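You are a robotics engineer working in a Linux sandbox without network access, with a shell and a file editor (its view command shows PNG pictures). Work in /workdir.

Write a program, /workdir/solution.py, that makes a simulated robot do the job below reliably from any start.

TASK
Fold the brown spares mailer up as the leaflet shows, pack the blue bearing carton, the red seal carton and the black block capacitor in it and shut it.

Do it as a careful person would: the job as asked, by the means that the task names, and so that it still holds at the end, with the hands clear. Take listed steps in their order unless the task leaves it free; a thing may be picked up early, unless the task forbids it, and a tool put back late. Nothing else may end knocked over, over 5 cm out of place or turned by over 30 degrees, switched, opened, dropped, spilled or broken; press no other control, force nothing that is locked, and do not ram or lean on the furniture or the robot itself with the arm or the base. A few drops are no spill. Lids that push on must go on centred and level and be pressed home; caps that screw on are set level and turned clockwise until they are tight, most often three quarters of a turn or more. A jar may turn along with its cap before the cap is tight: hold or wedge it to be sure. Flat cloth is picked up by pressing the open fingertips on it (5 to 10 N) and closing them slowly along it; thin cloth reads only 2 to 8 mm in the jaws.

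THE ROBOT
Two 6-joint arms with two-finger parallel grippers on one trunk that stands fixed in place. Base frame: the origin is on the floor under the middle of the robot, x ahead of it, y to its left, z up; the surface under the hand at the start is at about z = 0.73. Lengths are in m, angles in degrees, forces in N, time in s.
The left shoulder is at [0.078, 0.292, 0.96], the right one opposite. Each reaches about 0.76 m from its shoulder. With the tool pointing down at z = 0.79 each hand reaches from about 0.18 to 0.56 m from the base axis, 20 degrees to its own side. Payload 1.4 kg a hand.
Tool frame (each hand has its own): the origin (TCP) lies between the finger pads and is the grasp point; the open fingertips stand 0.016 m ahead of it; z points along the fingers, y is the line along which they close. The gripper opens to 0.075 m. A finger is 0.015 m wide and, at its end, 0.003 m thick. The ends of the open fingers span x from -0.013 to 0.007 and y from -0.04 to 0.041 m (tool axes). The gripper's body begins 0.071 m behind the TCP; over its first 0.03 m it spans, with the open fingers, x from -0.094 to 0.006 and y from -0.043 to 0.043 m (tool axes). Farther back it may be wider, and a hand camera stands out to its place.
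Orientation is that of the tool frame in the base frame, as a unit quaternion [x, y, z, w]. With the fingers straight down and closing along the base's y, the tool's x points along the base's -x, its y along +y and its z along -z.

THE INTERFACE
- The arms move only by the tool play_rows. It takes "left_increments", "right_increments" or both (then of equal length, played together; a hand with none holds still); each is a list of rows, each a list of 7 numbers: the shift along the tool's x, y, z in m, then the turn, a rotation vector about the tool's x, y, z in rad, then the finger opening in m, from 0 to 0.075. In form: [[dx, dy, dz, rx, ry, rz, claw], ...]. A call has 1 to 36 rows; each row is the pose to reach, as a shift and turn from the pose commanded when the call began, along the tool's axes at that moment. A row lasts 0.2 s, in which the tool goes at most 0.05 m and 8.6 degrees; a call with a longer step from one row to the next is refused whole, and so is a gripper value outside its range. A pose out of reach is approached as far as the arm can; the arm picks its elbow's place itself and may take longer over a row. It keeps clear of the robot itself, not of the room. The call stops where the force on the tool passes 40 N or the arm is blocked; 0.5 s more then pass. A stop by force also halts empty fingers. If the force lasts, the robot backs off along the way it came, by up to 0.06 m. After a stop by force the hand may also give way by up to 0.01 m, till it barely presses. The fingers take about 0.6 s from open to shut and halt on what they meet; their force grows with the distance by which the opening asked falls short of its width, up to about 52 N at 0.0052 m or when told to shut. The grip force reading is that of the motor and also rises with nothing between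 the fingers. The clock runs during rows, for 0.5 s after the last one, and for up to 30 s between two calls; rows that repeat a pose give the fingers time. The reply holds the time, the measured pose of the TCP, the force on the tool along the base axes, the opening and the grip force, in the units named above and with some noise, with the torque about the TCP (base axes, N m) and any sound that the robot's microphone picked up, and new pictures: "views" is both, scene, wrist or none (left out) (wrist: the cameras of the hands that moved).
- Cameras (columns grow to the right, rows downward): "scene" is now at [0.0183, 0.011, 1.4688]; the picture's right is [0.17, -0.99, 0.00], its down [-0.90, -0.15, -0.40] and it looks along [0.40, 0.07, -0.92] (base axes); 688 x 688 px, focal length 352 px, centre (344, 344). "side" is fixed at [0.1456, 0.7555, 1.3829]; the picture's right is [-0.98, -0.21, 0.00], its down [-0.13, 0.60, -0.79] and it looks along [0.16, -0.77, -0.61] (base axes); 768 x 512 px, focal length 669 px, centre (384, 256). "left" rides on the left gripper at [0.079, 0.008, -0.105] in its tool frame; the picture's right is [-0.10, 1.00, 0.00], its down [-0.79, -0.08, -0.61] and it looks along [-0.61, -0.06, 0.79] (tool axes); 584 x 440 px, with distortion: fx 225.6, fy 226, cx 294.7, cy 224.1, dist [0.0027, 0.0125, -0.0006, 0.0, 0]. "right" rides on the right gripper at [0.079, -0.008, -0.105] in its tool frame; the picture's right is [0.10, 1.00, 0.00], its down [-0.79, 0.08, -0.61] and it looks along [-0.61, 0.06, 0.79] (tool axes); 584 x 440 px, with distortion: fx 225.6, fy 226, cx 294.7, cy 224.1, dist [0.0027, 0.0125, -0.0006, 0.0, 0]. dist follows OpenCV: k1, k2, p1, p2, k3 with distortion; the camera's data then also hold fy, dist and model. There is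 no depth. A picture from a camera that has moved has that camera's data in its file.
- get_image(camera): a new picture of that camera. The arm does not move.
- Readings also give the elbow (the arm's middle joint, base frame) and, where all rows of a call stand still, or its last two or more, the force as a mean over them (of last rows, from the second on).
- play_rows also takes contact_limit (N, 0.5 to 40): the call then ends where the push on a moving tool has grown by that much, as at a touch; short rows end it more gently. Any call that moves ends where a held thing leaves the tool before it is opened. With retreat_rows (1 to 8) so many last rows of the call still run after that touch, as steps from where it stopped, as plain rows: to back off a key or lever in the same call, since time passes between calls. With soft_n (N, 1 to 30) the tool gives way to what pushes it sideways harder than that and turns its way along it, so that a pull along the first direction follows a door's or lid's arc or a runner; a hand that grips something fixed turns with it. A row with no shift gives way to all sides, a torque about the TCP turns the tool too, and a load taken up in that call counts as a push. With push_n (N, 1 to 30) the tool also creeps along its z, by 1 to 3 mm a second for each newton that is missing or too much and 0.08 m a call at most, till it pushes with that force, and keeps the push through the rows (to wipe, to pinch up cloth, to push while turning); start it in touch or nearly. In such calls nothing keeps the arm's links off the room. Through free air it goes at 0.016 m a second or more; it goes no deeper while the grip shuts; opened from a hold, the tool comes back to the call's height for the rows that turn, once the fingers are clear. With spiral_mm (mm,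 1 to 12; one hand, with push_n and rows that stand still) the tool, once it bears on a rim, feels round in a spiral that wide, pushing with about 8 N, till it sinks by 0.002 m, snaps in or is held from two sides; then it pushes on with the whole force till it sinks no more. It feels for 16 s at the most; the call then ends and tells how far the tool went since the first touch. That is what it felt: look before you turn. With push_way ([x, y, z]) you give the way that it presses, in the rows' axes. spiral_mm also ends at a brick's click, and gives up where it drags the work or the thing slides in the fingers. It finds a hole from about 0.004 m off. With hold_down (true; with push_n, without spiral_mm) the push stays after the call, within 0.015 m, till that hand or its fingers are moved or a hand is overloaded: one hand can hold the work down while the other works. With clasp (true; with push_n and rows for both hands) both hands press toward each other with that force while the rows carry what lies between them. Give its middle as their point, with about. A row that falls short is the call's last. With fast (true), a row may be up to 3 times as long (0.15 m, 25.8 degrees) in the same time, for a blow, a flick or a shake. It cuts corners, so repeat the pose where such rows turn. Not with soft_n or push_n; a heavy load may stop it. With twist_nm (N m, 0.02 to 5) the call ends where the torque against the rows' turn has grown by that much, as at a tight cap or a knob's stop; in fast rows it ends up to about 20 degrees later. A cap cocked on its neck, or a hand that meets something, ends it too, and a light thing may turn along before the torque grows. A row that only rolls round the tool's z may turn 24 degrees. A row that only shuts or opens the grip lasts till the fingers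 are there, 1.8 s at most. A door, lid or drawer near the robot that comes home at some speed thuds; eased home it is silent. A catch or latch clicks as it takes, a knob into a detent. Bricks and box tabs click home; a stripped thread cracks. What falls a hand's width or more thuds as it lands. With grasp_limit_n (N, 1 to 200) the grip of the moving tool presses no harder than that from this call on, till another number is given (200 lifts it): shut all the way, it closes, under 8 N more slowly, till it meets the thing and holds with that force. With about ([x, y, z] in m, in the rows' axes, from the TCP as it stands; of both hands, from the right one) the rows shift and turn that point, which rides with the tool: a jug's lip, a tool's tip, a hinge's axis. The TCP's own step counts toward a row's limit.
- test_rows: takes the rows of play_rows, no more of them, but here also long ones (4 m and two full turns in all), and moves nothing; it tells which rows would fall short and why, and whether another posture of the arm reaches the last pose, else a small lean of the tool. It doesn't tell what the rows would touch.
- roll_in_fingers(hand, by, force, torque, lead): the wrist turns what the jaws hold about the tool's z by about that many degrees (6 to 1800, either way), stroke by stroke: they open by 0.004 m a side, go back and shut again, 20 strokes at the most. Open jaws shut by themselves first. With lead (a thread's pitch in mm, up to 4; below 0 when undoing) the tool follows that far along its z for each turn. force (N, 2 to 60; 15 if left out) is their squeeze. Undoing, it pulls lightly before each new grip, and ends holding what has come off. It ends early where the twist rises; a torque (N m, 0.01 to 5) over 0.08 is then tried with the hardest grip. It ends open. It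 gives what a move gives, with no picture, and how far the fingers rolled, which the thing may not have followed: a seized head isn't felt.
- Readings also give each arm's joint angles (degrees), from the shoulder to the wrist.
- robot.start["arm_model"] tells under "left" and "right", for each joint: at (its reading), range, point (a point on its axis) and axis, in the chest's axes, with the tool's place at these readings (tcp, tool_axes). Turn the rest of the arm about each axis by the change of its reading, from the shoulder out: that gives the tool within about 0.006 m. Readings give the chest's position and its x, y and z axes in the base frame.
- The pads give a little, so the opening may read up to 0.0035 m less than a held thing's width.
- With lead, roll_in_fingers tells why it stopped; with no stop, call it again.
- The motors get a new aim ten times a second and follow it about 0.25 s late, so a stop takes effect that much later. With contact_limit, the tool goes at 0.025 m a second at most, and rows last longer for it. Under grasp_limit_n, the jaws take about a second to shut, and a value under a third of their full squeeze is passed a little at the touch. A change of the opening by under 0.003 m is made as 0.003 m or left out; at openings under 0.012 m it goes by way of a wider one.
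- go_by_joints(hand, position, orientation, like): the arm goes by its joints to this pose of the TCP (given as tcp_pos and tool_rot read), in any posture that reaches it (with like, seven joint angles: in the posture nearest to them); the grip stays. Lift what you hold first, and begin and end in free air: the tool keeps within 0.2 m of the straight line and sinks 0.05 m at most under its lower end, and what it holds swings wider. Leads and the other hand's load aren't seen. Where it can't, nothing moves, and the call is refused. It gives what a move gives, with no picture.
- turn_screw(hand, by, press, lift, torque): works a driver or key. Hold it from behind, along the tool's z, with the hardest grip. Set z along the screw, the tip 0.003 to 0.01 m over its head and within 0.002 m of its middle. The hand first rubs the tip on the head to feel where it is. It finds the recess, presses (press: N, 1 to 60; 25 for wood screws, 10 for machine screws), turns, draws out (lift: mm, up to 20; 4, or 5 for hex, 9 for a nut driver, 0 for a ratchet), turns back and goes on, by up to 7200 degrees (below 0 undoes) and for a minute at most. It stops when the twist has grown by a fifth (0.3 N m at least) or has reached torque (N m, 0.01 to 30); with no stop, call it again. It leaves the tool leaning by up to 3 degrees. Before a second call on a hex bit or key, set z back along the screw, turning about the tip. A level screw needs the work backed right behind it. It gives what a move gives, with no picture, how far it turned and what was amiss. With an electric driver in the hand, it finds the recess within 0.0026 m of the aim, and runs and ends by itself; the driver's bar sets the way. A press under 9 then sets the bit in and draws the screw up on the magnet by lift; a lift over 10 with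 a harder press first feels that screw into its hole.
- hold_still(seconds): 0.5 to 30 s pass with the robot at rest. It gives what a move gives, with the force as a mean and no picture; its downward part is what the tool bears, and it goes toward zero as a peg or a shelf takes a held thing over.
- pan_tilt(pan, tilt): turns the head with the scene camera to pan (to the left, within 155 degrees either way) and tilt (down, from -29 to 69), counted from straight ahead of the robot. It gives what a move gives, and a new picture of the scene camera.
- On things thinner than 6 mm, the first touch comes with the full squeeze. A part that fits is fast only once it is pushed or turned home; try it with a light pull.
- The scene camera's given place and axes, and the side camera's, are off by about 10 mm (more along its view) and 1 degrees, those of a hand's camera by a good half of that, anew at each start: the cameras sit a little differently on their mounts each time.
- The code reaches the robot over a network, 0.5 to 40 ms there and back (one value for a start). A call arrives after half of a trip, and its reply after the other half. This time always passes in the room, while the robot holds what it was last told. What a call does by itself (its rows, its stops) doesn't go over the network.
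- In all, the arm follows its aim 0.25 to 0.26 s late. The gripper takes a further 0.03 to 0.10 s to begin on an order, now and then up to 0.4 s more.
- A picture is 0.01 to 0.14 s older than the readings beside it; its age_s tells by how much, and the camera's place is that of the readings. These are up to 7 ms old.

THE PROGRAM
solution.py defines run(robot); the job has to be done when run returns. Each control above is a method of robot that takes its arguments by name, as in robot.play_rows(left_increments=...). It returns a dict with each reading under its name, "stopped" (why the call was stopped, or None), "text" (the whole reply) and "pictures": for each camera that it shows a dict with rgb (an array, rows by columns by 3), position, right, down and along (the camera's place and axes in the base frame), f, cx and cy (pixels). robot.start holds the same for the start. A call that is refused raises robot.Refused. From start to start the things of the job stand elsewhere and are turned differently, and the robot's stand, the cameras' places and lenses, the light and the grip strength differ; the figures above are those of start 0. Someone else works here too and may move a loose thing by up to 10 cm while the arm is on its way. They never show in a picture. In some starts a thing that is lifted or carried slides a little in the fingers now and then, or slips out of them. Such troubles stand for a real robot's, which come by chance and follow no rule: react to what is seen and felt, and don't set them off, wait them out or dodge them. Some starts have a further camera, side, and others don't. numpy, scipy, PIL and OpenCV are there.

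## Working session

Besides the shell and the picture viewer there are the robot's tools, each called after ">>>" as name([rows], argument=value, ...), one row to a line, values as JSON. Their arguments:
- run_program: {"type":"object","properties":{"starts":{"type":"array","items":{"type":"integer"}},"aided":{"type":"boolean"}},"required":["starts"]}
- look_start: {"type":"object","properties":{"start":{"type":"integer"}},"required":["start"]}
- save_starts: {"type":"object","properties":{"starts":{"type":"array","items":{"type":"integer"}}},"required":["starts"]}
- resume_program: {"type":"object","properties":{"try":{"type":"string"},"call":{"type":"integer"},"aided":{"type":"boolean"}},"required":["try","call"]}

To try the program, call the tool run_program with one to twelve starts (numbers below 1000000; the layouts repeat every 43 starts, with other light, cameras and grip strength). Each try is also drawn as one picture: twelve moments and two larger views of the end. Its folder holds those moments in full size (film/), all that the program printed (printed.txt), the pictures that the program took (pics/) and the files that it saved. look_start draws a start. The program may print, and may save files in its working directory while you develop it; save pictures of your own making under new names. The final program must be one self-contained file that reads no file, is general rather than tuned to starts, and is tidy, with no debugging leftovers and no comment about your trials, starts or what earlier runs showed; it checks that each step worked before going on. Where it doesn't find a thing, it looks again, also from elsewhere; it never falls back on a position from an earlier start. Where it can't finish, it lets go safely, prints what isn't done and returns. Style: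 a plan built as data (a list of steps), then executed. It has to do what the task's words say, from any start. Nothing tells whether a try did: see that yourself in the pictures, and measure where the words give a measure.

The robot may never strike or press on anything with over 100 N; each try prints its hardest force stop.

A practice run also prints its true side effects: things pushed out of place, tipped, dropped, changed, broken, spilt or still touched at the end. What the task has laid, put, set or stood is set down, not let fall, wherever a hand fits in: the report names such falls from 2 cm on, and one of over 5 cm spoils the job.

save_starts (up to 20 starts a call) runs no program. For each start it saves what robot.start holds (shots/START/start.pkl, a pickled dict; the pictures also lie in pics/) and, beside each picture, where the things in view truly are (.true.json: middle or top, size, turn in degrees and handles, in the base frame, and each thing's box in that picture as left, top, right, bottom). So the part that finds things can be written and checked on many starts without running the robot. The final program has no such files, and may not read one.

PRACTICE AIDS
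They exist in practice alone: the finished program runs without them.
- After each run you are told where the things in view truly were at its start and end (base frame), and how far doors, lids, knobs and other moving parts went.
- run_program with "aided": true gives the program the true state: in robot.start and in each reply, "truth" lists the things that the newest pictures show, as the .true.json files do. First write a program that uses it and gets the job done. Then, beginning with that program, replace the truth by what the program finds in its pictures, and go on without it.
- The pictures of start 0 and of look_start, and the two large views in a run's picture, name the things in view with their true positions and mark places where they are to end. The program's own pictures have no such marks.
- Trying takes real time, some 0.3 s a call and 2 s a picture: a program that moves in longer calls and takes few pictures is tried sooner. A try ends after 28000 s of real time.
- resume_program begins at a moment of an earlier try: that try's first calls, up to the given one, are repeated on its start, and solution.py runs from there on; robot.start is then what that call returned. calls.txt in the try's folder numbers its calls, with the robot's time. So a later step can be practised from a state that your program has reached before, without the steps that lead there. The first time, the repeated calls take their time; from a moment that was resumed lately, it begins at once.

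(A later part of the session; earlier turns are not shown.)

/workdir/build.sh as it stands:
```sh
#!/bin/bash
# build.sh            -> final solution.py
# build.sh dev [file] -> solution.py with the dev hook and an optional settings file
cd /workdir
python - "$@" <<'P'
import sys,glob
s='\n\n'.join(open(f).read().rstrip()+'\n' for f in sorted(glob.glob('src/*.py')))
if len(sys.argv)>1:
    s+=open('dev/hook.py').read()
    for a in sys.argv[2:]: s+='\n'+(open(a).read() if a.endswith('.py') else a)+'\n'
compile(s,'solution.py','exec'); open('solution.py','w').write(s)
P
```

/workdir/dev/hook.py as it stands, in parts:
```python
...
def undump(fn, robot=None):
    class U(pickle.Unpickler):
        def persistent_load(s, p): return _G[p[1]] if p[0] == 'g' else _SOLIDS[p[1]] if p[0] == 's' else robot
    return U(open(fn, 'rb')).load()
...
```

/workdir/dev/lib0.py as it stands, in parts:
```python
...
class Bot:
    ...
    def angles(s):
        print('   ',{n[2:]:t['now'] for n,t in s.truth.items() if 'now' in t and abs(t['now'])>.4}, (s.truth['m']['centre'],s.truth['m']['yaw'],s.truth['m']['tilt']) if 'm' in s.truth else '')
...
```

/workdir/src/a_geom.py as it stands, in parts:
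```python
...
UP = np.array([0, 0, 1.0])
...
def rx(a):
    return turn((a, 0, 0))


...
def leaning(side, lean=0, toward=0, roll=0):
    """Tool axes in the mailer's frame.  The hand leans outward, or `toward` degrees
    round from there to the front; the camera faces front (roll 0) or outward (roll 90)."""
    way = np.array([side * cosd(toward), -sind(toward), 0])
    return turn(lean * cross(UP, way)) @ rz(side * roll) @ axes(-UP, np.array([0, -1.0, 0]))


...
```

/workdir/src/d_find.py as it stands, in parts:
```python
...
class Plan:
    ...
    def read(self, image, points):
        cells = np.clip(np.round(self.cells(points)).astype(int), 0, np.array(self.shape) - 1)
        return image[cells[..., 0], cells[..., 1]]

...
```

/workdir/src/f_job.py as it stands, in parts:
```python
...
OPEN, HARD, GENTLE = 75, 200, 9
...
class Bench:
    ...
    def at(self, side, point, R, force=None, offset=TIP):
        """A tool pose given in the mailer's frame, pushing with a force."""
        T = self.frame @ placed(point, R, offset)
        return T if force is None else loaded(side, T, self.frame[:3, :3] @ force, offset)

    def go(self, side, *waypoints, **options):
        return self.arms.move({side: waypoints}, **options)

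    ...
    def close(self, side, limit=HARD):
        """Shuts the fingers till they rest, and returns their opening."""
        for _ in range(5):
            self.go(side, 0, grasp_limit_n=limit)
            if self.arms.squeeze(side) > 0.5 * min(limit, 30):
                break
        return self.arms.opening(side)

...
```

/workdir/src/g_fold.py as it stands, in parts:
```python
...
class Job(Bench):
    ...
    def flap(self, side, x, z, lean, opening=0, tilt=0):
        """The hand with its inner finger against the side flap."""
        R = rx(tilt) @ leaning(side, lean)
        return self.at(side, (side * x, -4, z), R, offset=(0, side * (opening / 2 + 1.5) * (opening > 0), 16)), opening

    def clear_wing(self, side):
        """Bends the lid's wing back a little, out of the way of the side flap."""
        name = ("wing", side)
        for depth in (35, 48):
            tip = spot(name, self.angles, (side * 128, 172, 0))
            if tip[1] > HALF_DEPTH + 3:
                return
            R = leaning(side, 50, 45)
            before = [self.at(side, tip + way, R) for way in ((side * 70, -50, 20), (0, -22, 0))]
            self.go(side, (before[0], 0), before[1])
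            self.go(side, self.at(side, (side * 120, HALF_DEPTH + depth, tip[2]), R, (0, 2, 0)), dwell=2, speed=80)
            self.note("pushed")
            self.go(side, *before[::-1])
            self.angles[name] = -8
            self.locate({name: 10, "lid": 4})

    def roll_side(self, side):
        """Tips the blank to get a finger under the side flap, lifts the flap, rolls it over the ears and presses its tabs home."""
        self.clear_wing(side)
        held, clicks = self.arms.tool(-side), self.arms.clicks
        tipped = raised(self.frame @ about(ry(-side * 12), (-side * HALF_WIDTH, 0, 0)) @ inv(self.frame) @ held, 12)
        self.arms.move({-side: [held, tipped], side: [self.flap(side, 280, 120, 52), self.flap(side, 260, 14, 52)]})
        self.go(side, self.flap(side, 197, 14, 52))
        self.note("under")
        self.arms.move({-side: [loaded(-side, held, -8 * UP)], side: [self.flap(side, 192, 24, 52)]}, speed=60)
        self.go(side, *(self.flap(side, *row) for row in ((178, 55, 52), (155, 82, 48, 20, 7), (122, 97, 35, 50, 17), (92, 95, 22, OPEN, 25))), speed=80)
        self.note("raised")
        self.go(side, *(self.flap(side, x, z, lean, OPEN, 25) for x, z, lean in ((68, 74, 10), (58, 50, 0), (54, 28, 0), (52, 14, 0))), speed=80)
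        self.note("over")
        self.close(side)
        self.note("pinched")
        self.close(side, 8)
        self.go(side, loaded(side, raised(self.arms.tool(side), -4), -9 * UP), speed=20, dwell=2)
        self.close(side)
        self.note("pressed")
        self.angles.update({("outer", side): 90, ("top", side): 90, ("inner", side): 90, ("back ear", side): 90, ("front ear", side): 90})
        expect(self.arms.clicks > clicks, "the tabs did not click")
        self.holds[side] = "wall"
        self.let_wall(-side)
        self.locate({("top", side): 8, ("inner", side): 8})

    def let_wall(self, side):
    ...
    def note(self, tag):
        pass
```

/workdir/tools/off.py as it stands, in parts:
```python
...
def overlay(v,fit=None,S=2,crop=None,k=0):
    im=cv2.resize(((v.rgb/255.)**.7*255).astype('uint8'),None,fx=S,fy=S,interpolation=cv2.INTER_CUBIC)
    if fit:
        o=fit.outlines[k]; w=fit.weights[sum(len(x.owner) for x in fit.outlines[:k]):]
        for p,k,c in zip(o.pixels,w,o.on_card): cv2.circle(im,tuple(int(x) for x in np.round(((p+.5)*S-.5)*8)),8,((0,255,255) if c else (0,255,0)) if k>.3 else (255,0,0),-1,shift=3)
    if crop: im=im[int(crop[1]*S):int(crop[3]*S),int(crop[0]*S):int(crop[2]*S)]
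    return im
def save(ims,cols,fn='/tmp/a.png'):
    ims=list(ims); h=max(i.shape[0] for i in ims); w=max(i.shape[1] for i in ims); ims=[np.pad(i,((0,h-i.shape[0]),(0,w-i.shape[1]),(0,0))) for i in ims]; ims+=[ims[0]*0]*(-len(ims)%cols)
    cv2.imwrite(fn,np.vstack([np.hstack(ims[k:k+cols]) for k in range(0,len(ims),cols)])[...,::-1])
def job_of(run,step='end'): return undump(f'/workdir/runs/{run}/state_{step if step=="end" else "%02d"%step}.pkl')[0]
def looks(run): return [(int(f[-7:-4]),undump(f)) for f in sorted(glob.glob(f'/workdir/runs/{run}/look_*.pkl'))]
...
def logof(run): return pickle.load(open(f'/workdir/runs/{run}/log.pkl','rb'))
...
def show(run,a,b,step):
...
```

```bash
cd /workdir && sed -n 122,134p src/a_geom.py && sed -n 219,234p src/a_geom.py && sed -n 184,191p src/c_vision.py && ls runs | tail -8 && cat runs/069_start31/printed.txt | tail -40 && python - <<'E'
exec(open('/workdir/tools/off.py').read())
for s in (15,16): print(s, undump(f'/workdir/runs/069_start31/state_{s:02d}.pkl')[1])
E
```

```text
def placed(point, R, offset=TIP):
    """The tool pose with axes R that has its point `offset` at `point`."""
    return pose(R, np.asarray(point, float) - R @ offset)


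def leaning(side, lean=0, toward=0, roll=0):
    """Tool axes in the mailer's frame.  The hand leans outward, or `toward` degrees
    round from there to the front; the camera faces front (roll 0) or outward (roll 90)."""
    way = np.array([side * cosd(toward), -sind(toward), 0])
    return turn(lean * cross(UP, way)) @ rz(side * roll) @ axes(-UP, np.array([0, -1.0, 0]))




def spare(side, T):
    """How far a pose lies inside the arm's range (degrees or mm, whichever is less)."""
    q, length = joints_for(side, T)
    return min(np.delete(np.minimum(q - JOINT_LOW, JOINT_HIGH - q), 2).min(), length)


def loaded(side, T, force, offset=TIP):
    """The pose to command so that the soft arm, held at T, pushes with `force`."""
    q = joints_for(side, T)[0]
    _, places, ways = arm_at(side, q)
    torques = np.cross(ways, apply(T, offset) - places) @ force
    return arm_at(side, q + np.degrees(torques / JOINT_STIFFNESS))[0]



def locate(views, frame, angles, creases):
    """The mailer's frame and crease angles as the views show them; creases tells how far each may be off."""
    def place(v):
        return frame @ nudge((v[0], v[1], 0, 0, 0, v[2])), {**angles, **{name: angles[name] + d for name, d in zip(creases, v[3:])}}

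    fit = EdgeFit(views, place, (8, 8, 3, *creases.values()), (12, 9, 6, 4, 4))
    return fit.frame, fit.angles
065_start29
066_start29
066_start31
067_start29
068_start29
068_start31
069_start29
069_start31
6 [54] square the blank: 
   [123] gripped:  r67.3[3,0,26]
   [128] 9: front13  r66.5[1,-3,24]
   [132] gripped:  l66.1[-1,1,14] r66.5[2,-3,23]
   [138] 28: front39  l58.1[0,-2,11]
   [142] gripped:  l58.1[0,-3,12] r55.1[1,0,16]
7 [116] raise the front wall: 359,-1,-87/351,-5,-87 front2/0 feL7/0
8 [146] hold the front wall: 358,-3,-86/351,-3,-86 front90/89
9 [155] raise the back wall: 380,-7,-90/373,-7,-91 back59/61 lid-1/0
10 [174] fold the right back ear: 380,-5,-91/373,-7,-91 back49/49 beR89
11 [180] fold the right front ear: 378,-4,-89/373,-7,-91 back49/49 feR96/88
12 [186] change hands: 380,-3,-90/374,-6,-90 front90/88 beR92/86
13 [195] fold the left back ear: 380,-4,-90/374,-6,-90 back50/49 beL87
14 [202] fold the left front ear: 380,-3,-90/374,-6,-89 back51/49 feL95/88 beL90/85
   [212] erect: back92 beL92  l2.3[1,2,7] r2.3[2,-1,22]
   [217] light: back68 beL88  l2.7[1,1,1] r2.3[1,0,21]
   [221] hard: feL91  l1.9[0,-2,3] r2.3[0,0,20]
join the left ears: the back wall did not come upright
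   [232] erect: back89 feL87 beL93 t1 l2.3[0,2,12] r2.3[0,-1,21]
   [237] light: back69 beL88  l2.3[0,-2,2] r2.3[1,-1,21]
   [241] hard: back92 feL91 beL91  l2.3[-1,-2,5] r2.3[2,-2,21]
15 [208] join the left ears: 377,-3,-89/373,-5,-89 back92/92
   [250] pushed: lid-8 wR-34  l2.3[-1,-1,10]
   [257] under: oL5 t11 l2.3[0,0,-1]
   [260] raised: oL1 beR89 oR87 tR6 iR5  l2.3[-1,-2,10]
   [262] over: oR90 tR67 iR85  l2.3[-3,-4,15]
   [264] pinched: iR112  l2.3[0,-3,12] r8.4[-3,-1,0]
   [268] pressed:  l2.3[-1,-1,11] r8.4[0,-3,13]
FAILED at 16 roll the right side wall [268]: Failed('the tabs did not click')
   383,-2,-88/378,1,-86 lid-1 wR-14 tR90/68 iR90/112
15 208
16 247
```

```bash
cd /workdir && ls dev tools; grep -n "def " dev/st.py | head -80; for r in 032 044; do ls -d runs/${r}*; done; tail -30 runs/044*/printed.txt | cut -c1-220
```

```text
dev:
e1.py
e10.py
e11.py
e12.py
e13.py
e14.py
e15.py
e16.py
e17.py
e18.py
e19.py
e2.py
e20.py
e21.py
e22.py
e23.py
e24.py
e25.py
e26.py
e27.py
e28.py
e29.py
e3.py
e30.py
e31.py
e32.py
e33.py
e34.py
e4.py
e5.py
e6.py
e7.py
e8.py
e9.py
hook.py
kin.py
lib0.py
st.py
x.py

tools:
formed.py
geo.py
off.py
search.py
sheet.py
sim.py
tr.py
vz.py
5:def panel(k,A):
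9:def spot(k,A,p): return (panel(k,A)@[*p,1])[:3]
10:def setof(q): return max(0,.56*(q-14.5))
11:def effort(k,A,p,rest=0):
17:    def __init__(s,b): s.b=b; s.A={}; s.look()
18:    def look(s,tag=None,views='scene'):
23:    def say(s,tag):
26:    def tip(s,h,off=TIPM): return (inv(s.B)@s.b.meas(h)@[*np.array(off)/1e3,1])[:3]*1e3
27:    def T(s,h,p,R,F=None,off=TIPM):
29:    def go(s,h,path,**kw): return s.b.move(**{h:path},**kw)
30:    def park(s,h): return tip_pose(DOWN,[.27,.27*SIGN[h],.93])
31:    def hold_pose(s,g,a=89,F=0,up=0,r=32,tilt=0):
34:    def hold(s,g,F=14):
38:    def unhold(s,g):
40:    def swap(s,g):
42:    def stroke(s,h,k,p,R,angles,A=None,d=6,gain=1,**kw):
47:    def front_ear(s,g,top=150):
52:    def outer(s,g):
59:    def roll(s,g,beta=25,y=-8):
68:    def swing_pose(s,g,th,psi,F=(0,0,0),B=None,r=32,x=49,lean=36):
71:    def back(s,g,top=140,psi=70):
75:        def Q(th,k=1,c=None):
82:    def carry(s,g,x,y=0,yaw=-90,F=0):
85:    def back_ear(s,g,top=150,ori=(52,25,0),ori2=(45,45,0)):
88:        def Q(q,d=6,gain=1):
93:    def ear_grip(s,g,b,e,phi=38,d=0,F=0,t=28,r=30):
96:    def erect(s,g,top=94):
100:    def unerect(s,g):
102:    def ears_pose(s,g,y,z,x=90,beta=38,F=0,tilt=0,up=0):
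105:    def roll2(s,g,beta=25,y=-4):
114:    def outer2(s,g,y=-4,a=82):
120:    def flap(s,g,x,z,l,w=0,b=0,y=-4): return s.T(HAND_OF[g],(g*x,y,z),rx(b)@Rh(g,l),None,(0,w*g,16))
121:    def sweep(s,g,pts,beta=25,tag=None): s.go(HAND_OF[g],[(s.flap(g,x,z,l,op*500+1.5,b*beta),op) for x,z,l,op,b in pts],v=.08); s.look(tag)
122:    def under(s,g):
127:    def raise_(s,g): s.sweep(g,((178,55,52,0,0),(155,82,48,.02,.3),(122,97,35,.05,.7),(92,95,22,.075,1)),tag='raised')
128:    def over(s,g):
131:    def both_ears(s,g):
135:    def drag(s,g):
139:    def back_ear(s,g,ori=(52,25,0),ori2=(45,45,0),low=33):
143:        def Q(q,d=6,gain=1):
148:    def drag(s,g):
154:    def grip_for(s,h,c,yaw,square):
165:    def pick(s,h,name):
168:    def pack(s,g,name,x):
177:    def wing_grip(s,g,a,lid=0,d=30,u=62,phi=50,back=0,F=0):
180:    def both(s,f,**kw): return s.b.move(left=f(-1),right=f(1),**kw)
181:    def twist(s,top=80):
185:    def vee(s,g,d,f,op,u=58,phi=60):
188:    def squeeze(s):
193:    def squeeze(s):
198:    def vee(s,g,d,f,op,lid=0,u=54,phi=72,F=0):
202:    def twist(s,top=80,end=-5):
207:    def squeeze(s,top=55):
214:    def wing_grip(s,g,a,lid=0,d=30,u=62,phi=50,back=0,F=0):
217:    def twist(s,top=80,end=3):
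222:    def wing_push(s,g,a,lid,u=66,d=40,off=4,ori=(50,25,30)):
224:    def wings_in(s,a=100,top=50):
230:    def tuck_pose(s,g,lid,tuck,op,tilt,r=42,x=10,lean=0,off=1.5,F=None):
234:    def tuck_in(s,g):
240:    def press(s,g,F=12):
243:    def vee(s,g,d,f,op,lid=0,u=44,phi=70,F=0):
247:    def squeeze(s,top=45):
253:    def let_wing(s,g,L=45):
255:    def tuck_in(s,g,L=45):
263:    def press(s,g,F=14):
266:    def wall_pose(s,g,up=0,F=0): return s.T(HAND_OF[g],(g*90,-8,38+up),rx(25)@Rh(g,0),(0,0,-F))
267:    def take_wall(s,g):
269:    def leave_wall(s,g):
271:    def turn(s,g,yaw,x=.385,y=0):
273:    def pack(s,g,name,x):
282:    def squeeze(s,top=45):
288:    def vgrip(s,g,lid,tuck,tilt,r=38,op=None,x=10,off=1.5,ff=0):
292:    def tuck_in(s,g,L=45):
301:    def take_wall(s,g):
303:    def leave_wall(s,g):
305:    def turn(s,g,yaw,x=.385,y=0):
307:    def see(s,tag=None): B=s.B; s.look(tag); s.B=B
308:    def squeeze(s,top=45):
314:    def let_wing(s,g,L=45):
316:    def tuck_in(s,g,L=45):
runs/032_start29
runs/044_start29
194 light f=89 efl=91 ebl=91 efr=90 ebr=90 or=90 tr=70 ir=110 | 0.382 0.002 0.731 -94.0 0 | l[-92   4   6][-1 -3 12] r[85 -2 17][ 1 -2  3] 
  >> heard click
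  >> heard click
196 drag f=89 efl=91 ebl=91 efr=90 ebr=90 or=90 tr=80 ir=100 | 0.382 0.002 0.731 -94.0 0 | l[-92   4   6][-2 -2 10] r[86 -2 14][ 1 -2 12] 
198 hard f=89 efl=91 ebl=91 efr=90 ebr=90 or=90 tr=80 ir=100 | 0.382 0.002 0.731 -94.0 0 | l[-92   4   6][-2 -2  9] r[86 -2 14][ 3 -1 13] 
0.0086
202 ears free f=86 efl=88 ebl=84 efr=90 ebr=90 or=90 tr=80 ir=100 b=90 | 0.38 0.006 0.732 -93.0 0 | l[-256 -124  200][ 0  0 -1] r[87 -2 17][ 0 -1  0] 
204 lifted f=86 efl=88 ebl=84 efr=90 ebr=90 or=90 tr=80 ir=101 b=90 | 0.38 0.0 0.759 -94.0 11 | l[-267  -10   13][-1  0  1] r[87 -3 28][-1  0 -1] 
207 down f=86 efl=88 ebl=84 ol=12 tl=8 efr=90 ebr=90 or=90 tr=80 ir=100 il=7 b=90 | 0.378 0.002 0.732 -94.0 1 | l[-198   -6   21][-1  1 -1] r[86 -4 15][ 4 -3  7] 
209 raised f=86 efl=90 ebl=90 ol=90 tl=6 efr=90 ebr=90 or=90 tr=80 ir=100 il=4 b=90 | 0.378 0.002 0.732 -94.0 1 | l[-128    2   81][-1  1  1] r[85 -4 15][ 2 -2  8] 
211 over f=86 efl=90 ebl=90 ol=90 tl=99 efr=90 ebr=90 or=90 tr=80 ir=100 il=41 b=90 | 0.378 0.002 0.732 -94.0 1 | l[-87   0  21][1 1 2] r[85 -4 15][ 2 -3  7] 
0.0251
213 slow f=86 efl=89 ebl=89 ol=89 tl=98 efr=90 ebr=90 or=90 tr=80 ir=100 il=63 b=90 | 0.379 0.004 0.732 -94.0 1 | l[-84  -3  19][0 0 1] r[86 -4 15][ 2 -2  6] 
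0.0244
215 15 f=86 efl=89 ebl=89 ol=89 tl=96 efr=90 ebr=90 or=90 tr=80 ir=100 il=65 b=90 | 0.379 0.004 0.732 -94.0 1 | l[-85  -3  19][-1  1  2] r[86 -4 15][ 1 -2  7] 
217 drag f=86 efl=89 ebl=89 ol=89 tl=96 efr=90 ebr=90 or=90 tr=80 ir=100 il=66 b=90 | 0.38 0.004 0.731 -94.0 0 | l[-85  -5  16][-2 -3 19] r[86 -4 15][ 2 -1  6] 
219 hard f=86 efl=90 ebl=90 ol=90 tl=77 efr=90 ebr=90 or=90 tr=80 ir=100 il=103 b=90 | 0.38 0.003 0.731 -94.0 0 | l[-91  -5  15][-2  0 17] r[86 -5 15][ 2 -2  6] 
0.0086
223 free f=86 efl=89 ebl=90 ol=90 tl=80 efr=89 ebr=90 or=90 tr=80 ir=99 il=100 b=90 | 0.381 0.003 0.731 -94.0 0 | l[-259 -128  198][-1 -2  0] r[278 -94 199][-1  0 -1] 
```

```bash
cd /workdir && python - <<'E'
s=open('src/g_fold.py').read()
a=s.index('        self.go(side, *(self.flap(side, x, z, lean, OPEN, 25) for x, z, lean in ((68, 74, 10)')
b=s.index('        self.angles.update({("outer", side): 90')
s=s[:a]+'''        self.go(side, self.flap(side, 68, 74, 10, OPEN, 25), self.jaws(side, 52, 60), self.jaws(side, 41, 52), speed=80)
        self.note("over")
        self.go(side, self.jaws(side, 30, 39), self.jaws(side, 21, 23), speed=25, may_stop=True)
        self.note("in")
        self.go(side, self.jaws(side, 16, 13), self.jaws(side, 12, 7), speed=12, may_stop=True)
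        self.note("in2")
        self.close(side)
        self.note("pinched")
'''+s[b:]
s=s.replace('''    def clear_wing(self''','''    def jaws(self, side, z, opening, press=0):
        """The hand astride a side wall."""
        return self.at(side, (side * 90, -4, z), rx(25) @ leaning(side), -press * UP), opening

    def clear_wing(self''')
open('src/g_fold.py','w').write(s)
E
./build.sh dev "CHEAT=True" "RESUME=('069_start31',16)"
```

```text
(no output)
```

>>> resume_program(try="069_start31", call=247, aided=true)

```text
start 31: the program ran to its end; ended at 368 s after 24 calls; force stops 0; side effects: pk mailer left front ear is still touched; pk mailer left back ear is still touched; pk mailer right side is still touched; pk mailer right inner is still touched; picture: runs/070_start31/film.png
truly, at the start (base frame, m): brown spares mailer middle [0.39, 0.012, 0.731], turned 73.0 degrees; blue bearing carton middle [0.295, 0.384, 0.738], turned 135.0 degrees; brown spares mailer inside top [0.386, 0.014, 0.733], turned 73.0 degrees; red seal carton middle [0.305, 0.294, 0.74], turned -173.0 degrees; black block capacitor middle [0.391, -0.312, 0.739], turned 51.0 degrees; brown spares mailer left back ear middle [0.279, -0.071, 0.731], turned to 0.0 degrees (shut 90.0, open 0.0); brown spares mailer left outer wall middle [0.353, -0.107, 0.731], turned to -0.0 degrees (shut 90.0, open 0.0); brown spares mailer left wall top middle [0.343, -0.14, 0.731], turned to -0.0 degrees (shut 90.0, open 0.0); brown spares mailer left inner wall middle [0.333, -0.173, 0.731], turned to -0.0 degrees (shut 90.0, open 0.0); brown spares mailer left lid wing middle [0.202, -0.04, 0.731], turned to 0.0 degrees (shut 90.0, open 0.0); brown spares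 mailer left front ear middle [0.435, -0.119, 0.731], turned to -0.0 degrees (shut 90.0, open 0.0); brown spares mailer back wall middle [0.31, 0.037, 0.731], turned to -0.0 degrees (shut 90.0, open 0.0); brown spares mailer lid middle [0.233, 0.061, 0.731], turned to -0.0 degrees (shut 90.0, open 0.0); brown spares mailer front wall middle [0.469, -0.012, 0.731], turned to 0.0 degrees (shut 90.0, open 0.0); brown spares mailer right lid wing middle [0.264, 0.161, 0.731], turned to 0.0 degrees (shut 90.0, open 0.0); brown spares mailer right back ear middle [0.345, 0.144, 0.731], turned to 0.0 degrees (shut 90.0, open 0.0)
truly, at the end (base frame, m): brown spares mailer middle [0.384, 0.006, 0.731], turned -81.0 degrees; blue bearing carton middle [0.295, 0.384, 0.738], turned 135.0 degrees; brown spares mailer inside top [0.388, 0.006, 0.733], turned -81.0 degrees; red seal carton middle [0.461, 0.366, 0.74], turned -81.0 degrees; black block capacitor middle [0.501, -0.311, 0.739], turned -4.0 degrees; brown spares mailer right front ear middle [0.367, -0.088, 0.763], turned to 89.8 degrees (shut 90.0, open 0.0); brown spares mailer right inner wall middle [0.396, -0.072, 0.765], turned to 80.0 degrees (shut 90.0, open 0.0); brown spares mailer right outer wall middle [0.398, -0.086, 0.763], turned to 90.3 degrees (shut 90.0, open 0.0); brown spares mailer left front ear middle [0.34, 0.087, 0.763], turned to 96.4 degrees (shut 90.0, open 0.0); brown spares mailer right wall top middle [0.398, -0.083, 0.795], turned to 84.8 degrees (shut 90.0, open 0.0); brown spares mailer left back ear middle [0.399, 0.096, 0.761], turned to 98.0 degrees (shut 90.0, open 0.0); brown spares mailer left outer wall middle [0.365, 0.129, 0.732], turned to 0.7 degrees (shut 90.0, open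 0.0); brown spares mailer left wall top middle [0.36, 0.164, 0.732], turned to 1.2 degrees (shut 90.0, open 0.0); brown spares mailer front wall middle [0.331, -0.002, 0.763], turned to 86.5 degrees (shut 90.0, open 0.0); brown spares mailer back wall middle [0.434, 0.013, 0.763], turned to 91.1 degrees (shut 90.0, open 0.0); brown spares mailer right lid wing middle [0.456, -0.089, 0.844], turned to -13.9 degrees (shut 90.0, open 0.0)
truly, parts that move: brown spares mailer left back ear turns from 90 (shut) to 0 (open) degrees: 0 at the start, -0.3 to 169.5 on the way, 98 at the end; brown spares mailer left outer wall turns from 90 (shut) to 0 (open) degrees: -0 at the start, -5 to 4.7 on the way, 0.7 at the end; brown spares mailer left wall top turns from 90 (shut) to 0 (open) degrees: -0 at the start, -0 to 2.2 on the way, 1.2 at the end; brown spares mailer left inner wall turns from 90 (shut) to 0 (open) degrees: -0 at the start, -0 to 1.9 on the way, 1.3 at the end; brown spares mailer left lid wing turns from 90 (shut) to 0 (open) degrees: 0 at the start, -0.8 to 0.3 on the way, -0.8 at the end; brown spares mailer left front ear turns from 90 (shut) to 0 (open) degrees: -0 at the start, -0 to 172 on the way, 96.4 at the end; brown spares mailer back wall turns from 90 (shut) to 0 (open) degrees: -0 at the start, -0 to 138.8 on the way, 91.1 at the end; brown spares mailer lid turns from 90 (shut) to 0 (open) degrees: -0 at the start, -7.9 to 2.4 on the way, -1.3 at the end
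   [250] pushed: lid-8 wR-34  l2.3[-1,-2,10]
   [257] under: oL5 t11 l2.3[0,-1,-1]
   [260] raised: oL1 beR89 oR87 tR6 iR5  l2.3[-3,-2,12]
   [262] over: feL97 beL98 oR90 tR99 iR33  l2.3[-2,0,12] r52.1[0,1,4]
   [263] STOP stopped in row 5 (right hand): the held thing left the tool; the commanded pose is now the measured 
   [264] in: tR93 iR70  l2.3[-1,0,4] r21.3[3,-1,3]
   [266] in2: tR86 iR78  l2.3[-1,2,-1] r20.1[5,-7,27]
   [268] pinched:  l2.3[0,1,1] r19.8[5,-8,28]
FAILED at 16 roll the right side wall [268]: Failed('the tabs did not click')
   385,-2,-88/384,6,-81 lid-1 feL91/96 beL92/98 wR-14/-14 tR90/85 iR90/80
```

```bash
cd /workdir && python - <<'E'
exec(open('/workdir/tools/off.py').read())
show('070_start31',250,270,16)
j=job_of('070_start31',16); print(j.frame, j.gauge)
E
grep -n -i "click\|slot\|tab" runs/032_start29/printed.txt | head; grep -n -B6 -A4 "click" runs/032_start29/printed.txt | cut -c1-200 | head -60
```

```text
251 r[199,5,141] o0.0 g39 F[-1,-2,0] 
255 l[-93,3,19] o2.3 g50 F[1,0,-1] r[261,10,14] o0.0 g39 F[0,-1,1] 
256 r[197,8,13] o0.0 g38 F[1,1,-1] 
258 l[-91,3,7] o2.3 g50 F[-4,-3,11] r[193,9,21] o0.0 g39 F[2,1,0] 
259 r[129,13,81] o74.5 g0 F[2,1,1] 
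261 r[80,19,48] o52.1 g1 F[0,1,4] 
263 r[75,14,28] o21.3 g40 F[3,-1,3] 
265 r[79,12,22] o20.1 g43 F[5,-7,27] 
267 r[79,12,22] o19.8 g42 F[5,-8,28] 
[[  0.    1.    0.  377.2]
 [ -1.    0.    0.   -3.2]
 [  0.    0.    1.  730. ]
 [  0.    0.    0.    1. ]] [[ 1.  -0.   0.   6.8]
 [ 0.   1.   0.   1.7]
 [ 0.   0.   1.   0. ]
 [ 0.   0.   0.   1. ]]
17:  >> heard click
19:  >> heard click
11-STOP stopped in row 1 (right hand): the held thing left the tool; the commanded pose is now the measured one []
12-0.018 0.0178 6.0
13-133 p f=88 efl=-8 efr=89 or=90 tr=75 ir=96 | 0.427 -0.001 0.732 -87.0 0 | l[-49 -53  32][-1 -1  3] r[83 -1 14][1 1 0] 
14-STOP stopped in row 1 (right hand): the held thing left the tool; the commanded pose is now the measured one []
15-0.012 0.0122 0.1
16-135 p f=88 efl=-8 efr=89 or=90 tr=80 ir=99 | 0.427 0.0 0.732 -87.0 0 | l[-48 -54  32][ 0 -1  2] r[85 -1 14][-1  2  0] 
17:  >> heard click
18-0 0.0083 53.7
19:  >> heard click
20-137 p f=88 efl=-8 efr=90 or=90 tr=81 ir=99 | 0.427 0.0 0.732 -87.0 0 | l[-48 -54  32][0 0 1] r[86 -1 14][ 1 -1  0] 
21-139 open f=88 efl=-8 efr=89 or=90 tr=81 ir=98 | 0.427 0.0 0.732 -87.0 0 | l[-48 -54  32][ 0 -1  0] r[86 -2 13][0 1 0] 
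22-141 away f=88 efl=-8 efr=89 or=90 tr=81 ir=98 | 0.427 0.0 0.731 -87.0 0 | l[-48 -54  32][-1  0  2] r[ 262 -169  200][0 1 0] 
23-143 free f=88 efl=-8 efr=89 or=90 tr=81 ir=98 | 0.428 -0.008 0.732 -88.0 0 | l[-281 -144  199][ 0 -1 -1] r[ 257 -167  200][ 0  0 -1] 
```

View /workdir/runs/070_start31/film.png

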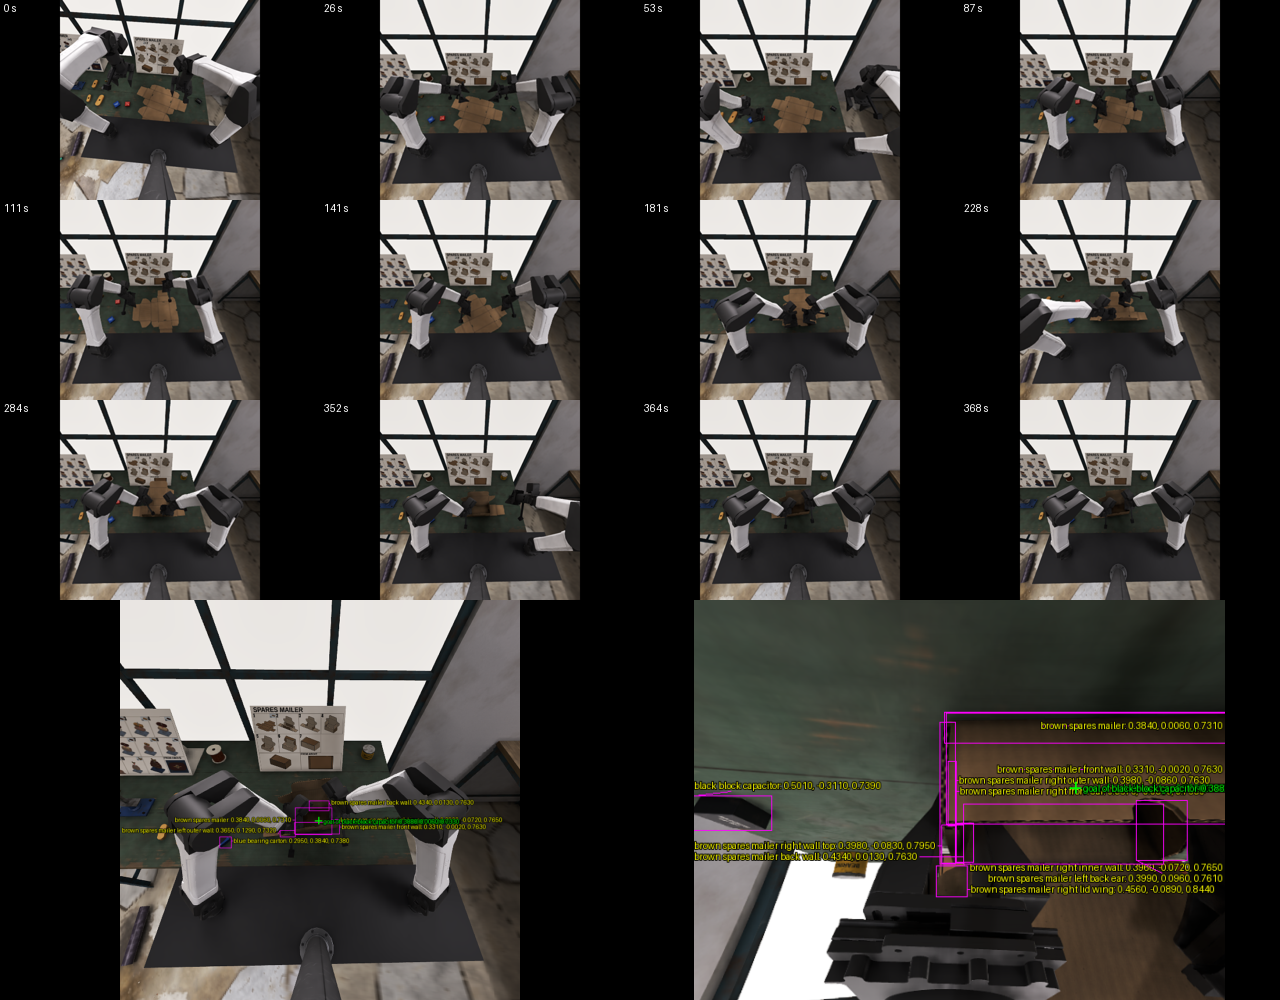

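```bash
cd /workdir && python - <<'E'
exec(open('/workdir/tools/off.py').read())
show('069_start31',260,270,16)
for n,nm,kw,r in logof('069_start31'):
    if 263<=n<=268 and nm=='play_rows': print(n,{k:(len(v),v[-1][-1]) if 'incr' in k else v for k,v in kw.items()}, r['t'])
E
sed -n 128,130p dev/st.py; sed -n 105,113p dev/st.py; sed -n 1,18p runs/032_start29/printed.txt | cut -c1-170; head -8 runs/044_start29/printed.txt | cut -c1-200
```

```text
261 r[86,9,17] o74.5 g0 F[0,1,1] 
263 r[86,7,15] o8.4 g49 F[-3,-1,0] 
265 r[85,7,15] o9.1 g11 F[-1,0,0] 
266 r[86,7,12] o9.1 g8 F[0,-1,10] 
267 r[86,7,12] o8.4 g50 F[0,-3,13] 
263 {'right_increments': (1, 0.0), 'grasp_limit_n': 200} 363.1
265 {'right_increments': (1, 0.0), 'grasp_limit_n': 8} 363.9
266 {'right_increments': (6, 0.0)} 365.6
267 {'right_increments': (1, 0.0), 'grasp_limit_n': 200} 366.9
    def over(s,g):
        h=HAND_OF[g]; s.sweep(g,((68,74,10,.075,1),(58,50,0,.075,1),(54,28,0,.075,1),(52,14,0,.075,1)),tag='over')
        s.go(h,(None,0.),grasp_limit_n=200); print(s.b.r[h+'_opening']); s.look('pinched')
    def roll2(s,g,beta=25,y=-4):
        h=HAND_OF[g]; o=HAND_OF[-g]; P=lambda x,z,l,w=0,b=0:s.T(h,(g*x,y,z),rx(b)@Rh(g,l),None,(0,w*g,16))
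        B=s.B; G=s.b.meas(o); c=(B@[-g*.093,0,0,1])[:3]; Q=B[:3,:3]@ry(-g*12)@B[:3,:3].T
        s.b.move(**{o:pose(Q,c-Q@c+[0,0,.012])@G,h:[(P(280,120,52),0),P(260,14,52)]}); s.look('lifted'); s.B=B
        s.go(h,P(197,14,52)); s.look('under'); s.B=B
        s.b.move(**{o:load(o,G,(0,0,-10),TIPM),h:P(192,24,52)},v=.06); s.look('down')
        for x,z,l,op,b in((178,55,52,0,0),(155,82,48,.02,.3),(122,97,35,.05,.7),(88,94,22,.075,1),(68,74,10,.075,1),(58,50,0,.075,1),(54,28,0,.075,1),(52,14,0,.075,1)):
            s.go(h,(P(x,z,l,op*500+1.5,b*beta),op),v=.08); s.look(str((x,z)) if z<80 and x<100 else None)
        s.go(h,(None,0.),grasp_limit_n=200); print(s.b.r[h+'_opening']); s.look('pinched')
123 low f=88 efl=-8 efr=90 or=90 tr=100 ir=49 | 0.426 0.003 0.732 -87.0 0 | l[-49 -55  29][-6 -3 25] r[90  0 15][1 0 1] 
0.05 0.0502 0.2
125 p f=88 efl=-8 efr=90 or=90 tr=99 ir=59 | 0.426 0.003 0.732 -87.0 0 | l[-49 -55  29][-5 -3 25] r[89  0 14][ 0 -1  2] 
0.04 0.0403 0.7
127 p f=88 efl=-8 efr=89 or=90 tr=99 ir=62 | 0.426 0.002 0.732 -87.0 0 | l[-49 -54  29][-6 -3 24] r[86  0 14][-2  1  1] 
0.03 0.0304 1.0
129 p f=88 efl=-8 efr=89 or=89 tr=98 ir=63 | 0.426 0.001 0.732 -87.0 0 | l[-49 -54  29][-5 -2 22] r[83  0 14][-1 -1  0] 
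STOP stopped in row 1 (right hand): the held thing left the tool; the commanded pose is now the measured one []
0.024 0.0241 0.0
131 p f=88 efl=-8 efr=89 or=89 tr=79 ir=90 | 0.427 0.0 0.732 -87.0 0 | l[-48 -54  31][0 0 3] r[84 -1 15][-2  0 -1] 
STOP stopped in row 1 (right hand): the held thing left the tool; the commanded pose is now the measured one []
0.018 0.0178 6.0
133 p f=88 efl=-8 efr=89 or=90 tr=75 ir=96 | 0.427 -0.001 0.732 -87.0 0 | l[-49 -53  32][-1 -1  3] r[83 -1 14][1 1 0] 
STOP stopped in row 1 (right hand): the held thing left the tool; the commanded pose is now the measured one []
0.012 0.0122 0.1
135 p f=88 efl=-8 efr=89 or=90 tr=80 ir=99 | 0.427 0.0 0.732 -87.0 0 | l[-48 -54  32][ 0 -1  2] r[85 -1 14][-1  2  0] 
  >> heard click
0 0.0083 53.7
194 light f=89 efl=91 ebl=91 efr=90 ebr=90 or=90 tr=70 ir=110 | 0.382 0.002 0.731 -94.0 0 | l[-92   4   6][-1 -3 12] r[85 -2 17][ 1 -2  3] 
  >> heard click
  >> heard click
196 drag f=89 efl=91 ebl=91 efr=90 ebr=90 or=90 tr=80 ir=100 | 0.382 0.002 0.731 -94.0 0 | l[-92   4   6][-2 -2 10] r[86 -2 14][ 1 -2 12] 
198 hard f=89 efl=91 ebl=91 efr=90 ebr=90 or=90 tr=80 ir=100 | 0.382 0.002 0.731 -94.0 0 | l[-92   4   6][-2 -2  9] r[86 -2 14][ 3 -1 13] 
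0.0086
202 ears free f=86 efl=88 ebl=84 efr=90 ebr=90 or=90 tr=80 ir=100 b=90 | 0.38 0.006 0.732 -93.0 0 | l[-256 -124  200][ 0  0 -1] r[87 -2 17][ 0 -1  0] 
204 lifted f=86 efl=88 ebl=84 efr=90 ebr=90 or=90 tr=80 ir=101 b=90 | 0.38 0.0 0.759 -94.0 11 | l[-267  -10   13][-1  0  1] r[87 -3 28][-1  0 -1] 
```

```bash
cd /workdir && python - <<'E'
s=open('src/g_fold.py').read()
a=s.index('        self.go(side, self.flap(side, 68, 74, 10, OPEN, 25), self.jaws(side, 52, 60)')
b=s.index('        self.angles.update({("outer", side): 90')
s=s[:a]+'''        self.go(side, *(self.flap(side, x, z, lean, OPEN, 25) for x, z, lean in ((68, 74, 10), (58, 50, 0), (54, 28, 0), (52, 14, 0))), speed=80)
        self.note("over")
        self.close(side)
        self.note("pinched")
        for _ in range(3):
            if self.arms.clicks > clicks:
                break
            self.go(side, 12)
            self.note("eased")
            self.go(side, self.jaws(side, 11, 12), speed=20, may_stop=True)
            self.note("down")
            self.close(side)
            self.note("pinched")
'''+s[b:]
open('src/g_fold.py','w').write(s)
E
./build.sh dev "CHEAT=True" "RESUME=('069_start31',16)"
```

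```text
(no output)
```

>>> resume_program(try="069_start31", call=247, aided=true)

```text
start 31: the program ran to its end; ended at 372 s after 38 calls; force stops 0; side effects: pk mailer left front ear is still touched; pk mailer left back ear is still touched; pk mailer right side is still touched; pk mailer right inner is still touched; picture: runs/071_start31/film.png
truly, at the start (base frame, m): brown spares mailer middle [0.39, 0.012, 0.731], turned 73.0 degrees; blue bearing carton middle [0.295, 0.384, 0.738], turned 135.0 degrees; brown spares mailer inside top [0.386, 0.014, 0.733], turned 73.0 degrees; red seal carton middle [0.305, 0.294, 0.74], turned -173.0 degrees; black block capacitor middle [0.391, -0.312, 0.739], turned 51.0 degrees; brown spares mailer left back ear middle [0.279, -0.071, 0.731], turned to 0.0 degrees (shut 90.0, open 0.0); brown spares mailer left outer wall middle [0.353, -0.107, 0.731], turned to -0.0 degrees (shut 90.0, open 0.0); brown spares mailer left wall top middle [0.343, -0.14, 0.731], turned to -0.0 degrees (shut 90.0, open 0.0); brown spares mailer left inner wall middle [0.333, -0.173, 0.731], turned to -0.0 degrees (shut 90.0, open 0.0); brown spares mailer left lid wing middle [0.202, -0.04, 0.731], turned to 0.0 degrees (shut 90.0, open 0.0); brown spares mailer left front ear middle [0.435, -0.119, 0.731], turned to -0.0 degrees (shut 90.0, open 0.0); brown spares mailer back wall middle [0.31, 0.037, 0.731], turned to -0.0 degrees (shut 90.0, open 0.0); brown spares mailer lid middle [0.233, 0.061, 0.731], turned to -0.0 degrees (shut 90.0, open 0.0); brown spares mailer front wall middle [0.469, -0.012, 0.731], turned to 0.0 degrees (shut 90.0, open 0.0); brown spares mailer right lid wing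 middle [0.264, 0.161, 0.731], turned to 0.0 degrees (shut 90.0, open 0.0); brown spares mailer right back ear middle [0.345, 0.144, 0.731], turned to 0.0 degrees (shut 90.0, open 0.0)
truly, at the end (base frame, m): brown spares mailer middle [0.38, 0.002, 0.731], turned -85.0 degrees; blue bearing carton middle [0.295, 0.384, 0.738], turned 135.0 degrees; brown spares mailer inside top [0.384, 0.002, 0.733], turned -85.0 degrees; red seal carton middle [0.461, 0.366, 0.74], turned -81.0 degrees; black block capacitor middle [0.501, -0.311, 0.739], turned -4.0 degrees; brown spares mailer right front ear middle [0.358, -0.091, 0.763], turned to 89.7 degrees (shut 90.0, open 0.0); brown spares mailer right outer wall middle [0.389, -0.091, 0.763], turned to 90.2 degrees (shut 90.0, open 0.0); brown spares mailer right inner wall middle [0.388, -0.085, 0.767], turned to 115.6 degrees (shut 90.0, open 0.0); brown spares mailer left front ear middle [0.342, 0.087, 0.763], turned to 94.7 degrees (shut 90.0, open 0.0); brown spares mailer left back ear middle [0.4, 0.092, 0.761], turned to 95.6 degrees (shut 90.0, open 0.0); brown spares mailer left outer wall middle [0.369, 0.126, 0.732], turned to 0.7 degrees (shut 90.0, open 0.0); brown spares mailer right wall top middle [0.389, -0.088, 0.796], turned to 64.3 degrees (shut 90.0, open 0.0); brown spares mailer right back ear middle [0.417, -0.085, 0.761], turned to 89.7 degrees (shut 90.0, open 0.0); brown spares mailer left wall top middle [0.365, 0.161, 0.732], turned to 1.2 degrees (shut 90.0, open 0.0); brown spares mailer front wall middle [0.327, -0.003, 0.763], turned to 86.9 degrees (shut 90.0, open 0.0); brown spares mailer back wall middle [0.431, 0.007, 0.763], turned to 91.3 degrees (shut 90.0, open 0.0)
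truly, parts that move: brown spares mailer left back ear turns from 90 (shut) to 0 (open) degrees: 0 at the start, 0 to 96.3 on the way, 95.6 at the end; brown spares mailer left outer wall turns from 90 (shut) to 0 (open) degrees: -0 at the start, -0 to 4.9 on the way, 0.7 at the end; brown spares mailer left wall top turns from 90 (shut) to 0 (open) degrees: -0 at the start, -0 to 2.2 on the way, 1.2 at the end; brown spares mailer left inner wall turns from 90 (shut) to 0 (open) degrees: -0 at the start, -0 to 1.9 on the way, 1.3 at the end; brown spares mailer left lid wing turns from 90 (shut) to 0 (open) degrees: 0 at the start, -0.8 to 0 on the way, -0.8 at the end; brown spares mailer left front ear turns from 90 (shut) to 0 (open) degrees: -0 at the start, -0 to 95.2 on the way, 94.7 at the end; brown spares mailer back wall turns from 90 (shut) to 0 (open) degrees: -0 at the start, -0 to 91.9 on the way, 91.3 at the end; brown spares mailer lid turns from 90 (shut) to 0 (open) degrees: -0 at the start, -7.9 to -0 on the way, -1.3 at the end
   [250] pushed: lid-8 wR-34  l2.3[-1,-2,10]
   [257] under: oL5 t11 l2.3[1,0,-1]
   [260] raised: oL1 beR89 oR86 tR5 iR4  l2.3[-1,-2,12]
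   [262] over: feL95 beL96 oR90 tR68 iR86  l2.3[-2,-2,13]
   [264] pinched: iR111  l2.3[-1,0,11] r8.7[-2,-1,2]
   [266] eased:  l2.3[-1,0,10] r11.8[-2,0,2]
   [268] down:  l2.3[-1,0,11] r11.8[-1,0,1]
   [270] pinched:  l2.3[0,0,9] r8.4[-2,-2,2]
   [272] eased:  l2.3[-1,0,11] r11.8[-1,0,1]
   [274] down:  l2.3[-1,0,11] r11.8[-1,-1,1]
   [276] pinched:  l2.3[0,0,8] r8.7[-3,1,2]
   [278] eased:  l2.3[-1,0,10] r11.8[-1,-1,1]
   [280] down:  l2.3[-1,0,10] r11.8[-1,-1,0]
   [282] pinched:  l2.3[-1,1,8] r8.4[-1,0,1]
FAILED at 16 roll the right side wall [282]: Failed('the tabs did not click')
   384,-2,-88/380,2,-85 lid-1 wR-14 tR90/64 iR90/116
```

```bash
cd /workdir && python - <<'E'
exec(open('/workdir/tools/off.py').read())
show('071_start31',256,282,'end')
n,L=looks('071_start31')[-1]
print([ (k,v.get('now')) for k,v in L['truth'].items() if 'right' in k])
V=L['views']; save([overlay(V[2],S=2)],1)
E
```

```text
256 r[198,-4,13] o0.0 g39 F[1,1,-1] 
258 l[-90,-2,7] o2.3 g50 F[-2,-1,13] r[194,-3,21] o0.0 g38 F[1,0,0] 
259 r[130,2,81] o74.5 g0 F[0,1,0] 
261 r[88,2,17] o74.5 g0 F[1,0,2] 
263 r[86,-1,15] o8.7 g50 F[-2,-1,2] 
265 r[86,-1,15] o11.8 g1 F[-2,0,2] 
267 r[85,-1,12] o11.8 g0 F[-1,0,1] 
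269 r[86,-1,12] o8.4 g50 F[-2,-2,2] 
271 r[86,-2,12] o11.8 g1 F[-1,0,1] 
273 r[86,-2,12] o11.8 g0 F[-1,-1,1] 
275 r[86,-2,12] o8.7 g50 F[-3,1,2] 
277 r[86,-2,12] o11.8 g1 F[-1,-1,1] 
279 r[86,-2,12] o11.8 g1 F[-1,-1,0] 
281 r[86,-3,12] o8.4 g50 F[-1,0,1] 
[('m right back ear', 89.7), ('m right inner wall', 115.6), ('m right wall top', 64.3), ('m right outer wall', 90.2), ('m right front ear', 89.7)]
```

View /tmp/a.png

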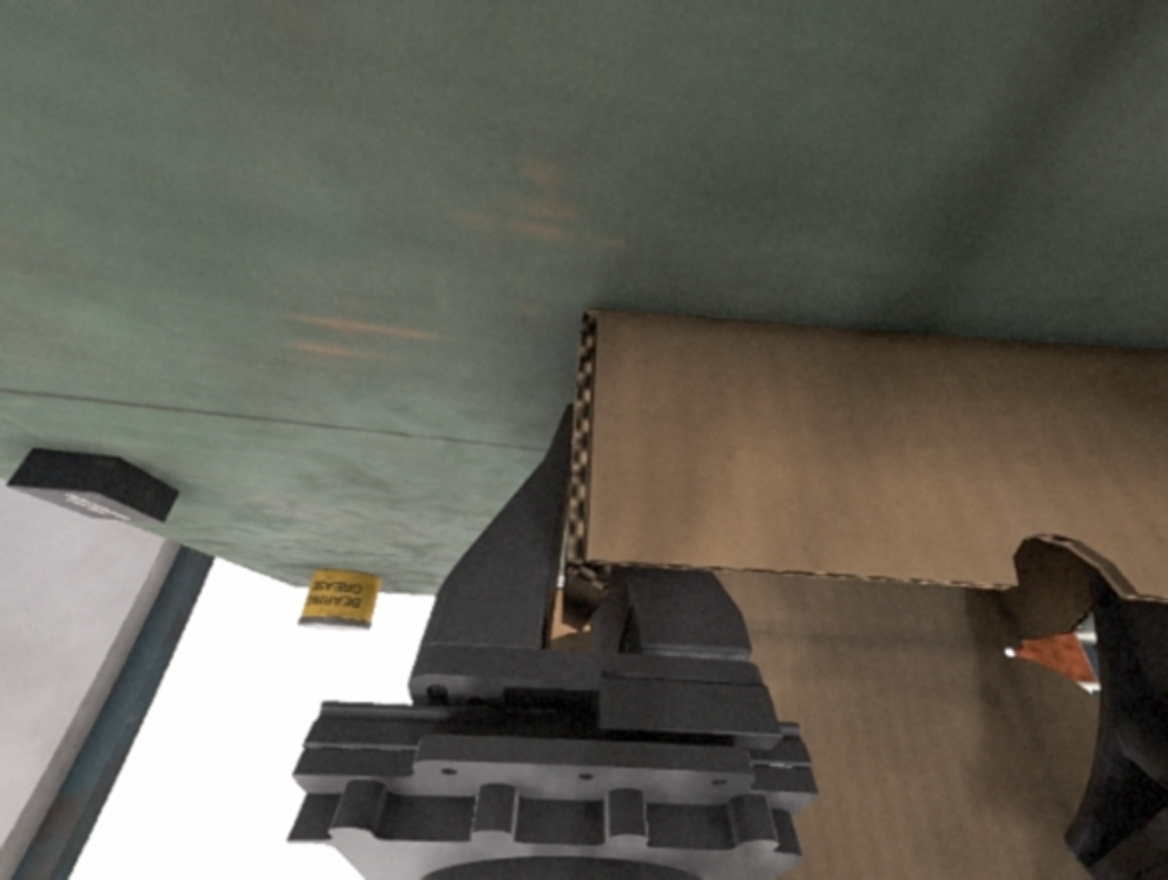

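```bash
cd /workdir && python - <<'E'
s=open('src/g_fold.py').read()
a=s.index('        self.go(side, *(self.flap(side, x, z, lean, OPEN, 25) for x, z, lean in ((68, 74, 10)')
b=s.index('        self.angles.update({("outer", side): 90')
s=s[:a]+'''        self.go(side, self.flap(side, 68, 74, 10, OPEN, 25), *(self.jaws(side, *row) for row in ((52, 60), (41, 54), (25, 54), (11, 50))), speed=80)
        self.note("over")
        self.close(side)
        self.note("pinched")
        for _ in range(3):
            if self.arms.clicks > clicks:
                break
            self.go(side, 12)
            self.go(side, self.jaws(side, 20, 12), speed=30)
            self.close(side, 8)
            self.note("eased")
            self.go(side, self.jaws(side, 16, 0, 22), speed=20, dwell=2, may_stop=True)
            self.note("down")
            self.close(side)
            self.note("pinched")
'''+s[b:]
open('src/g_fold.py','w').write(s)
E
./build.sh dev "CHEAT=True" "RESUME=('069_start31',16)"
```

```text
(no output)
```

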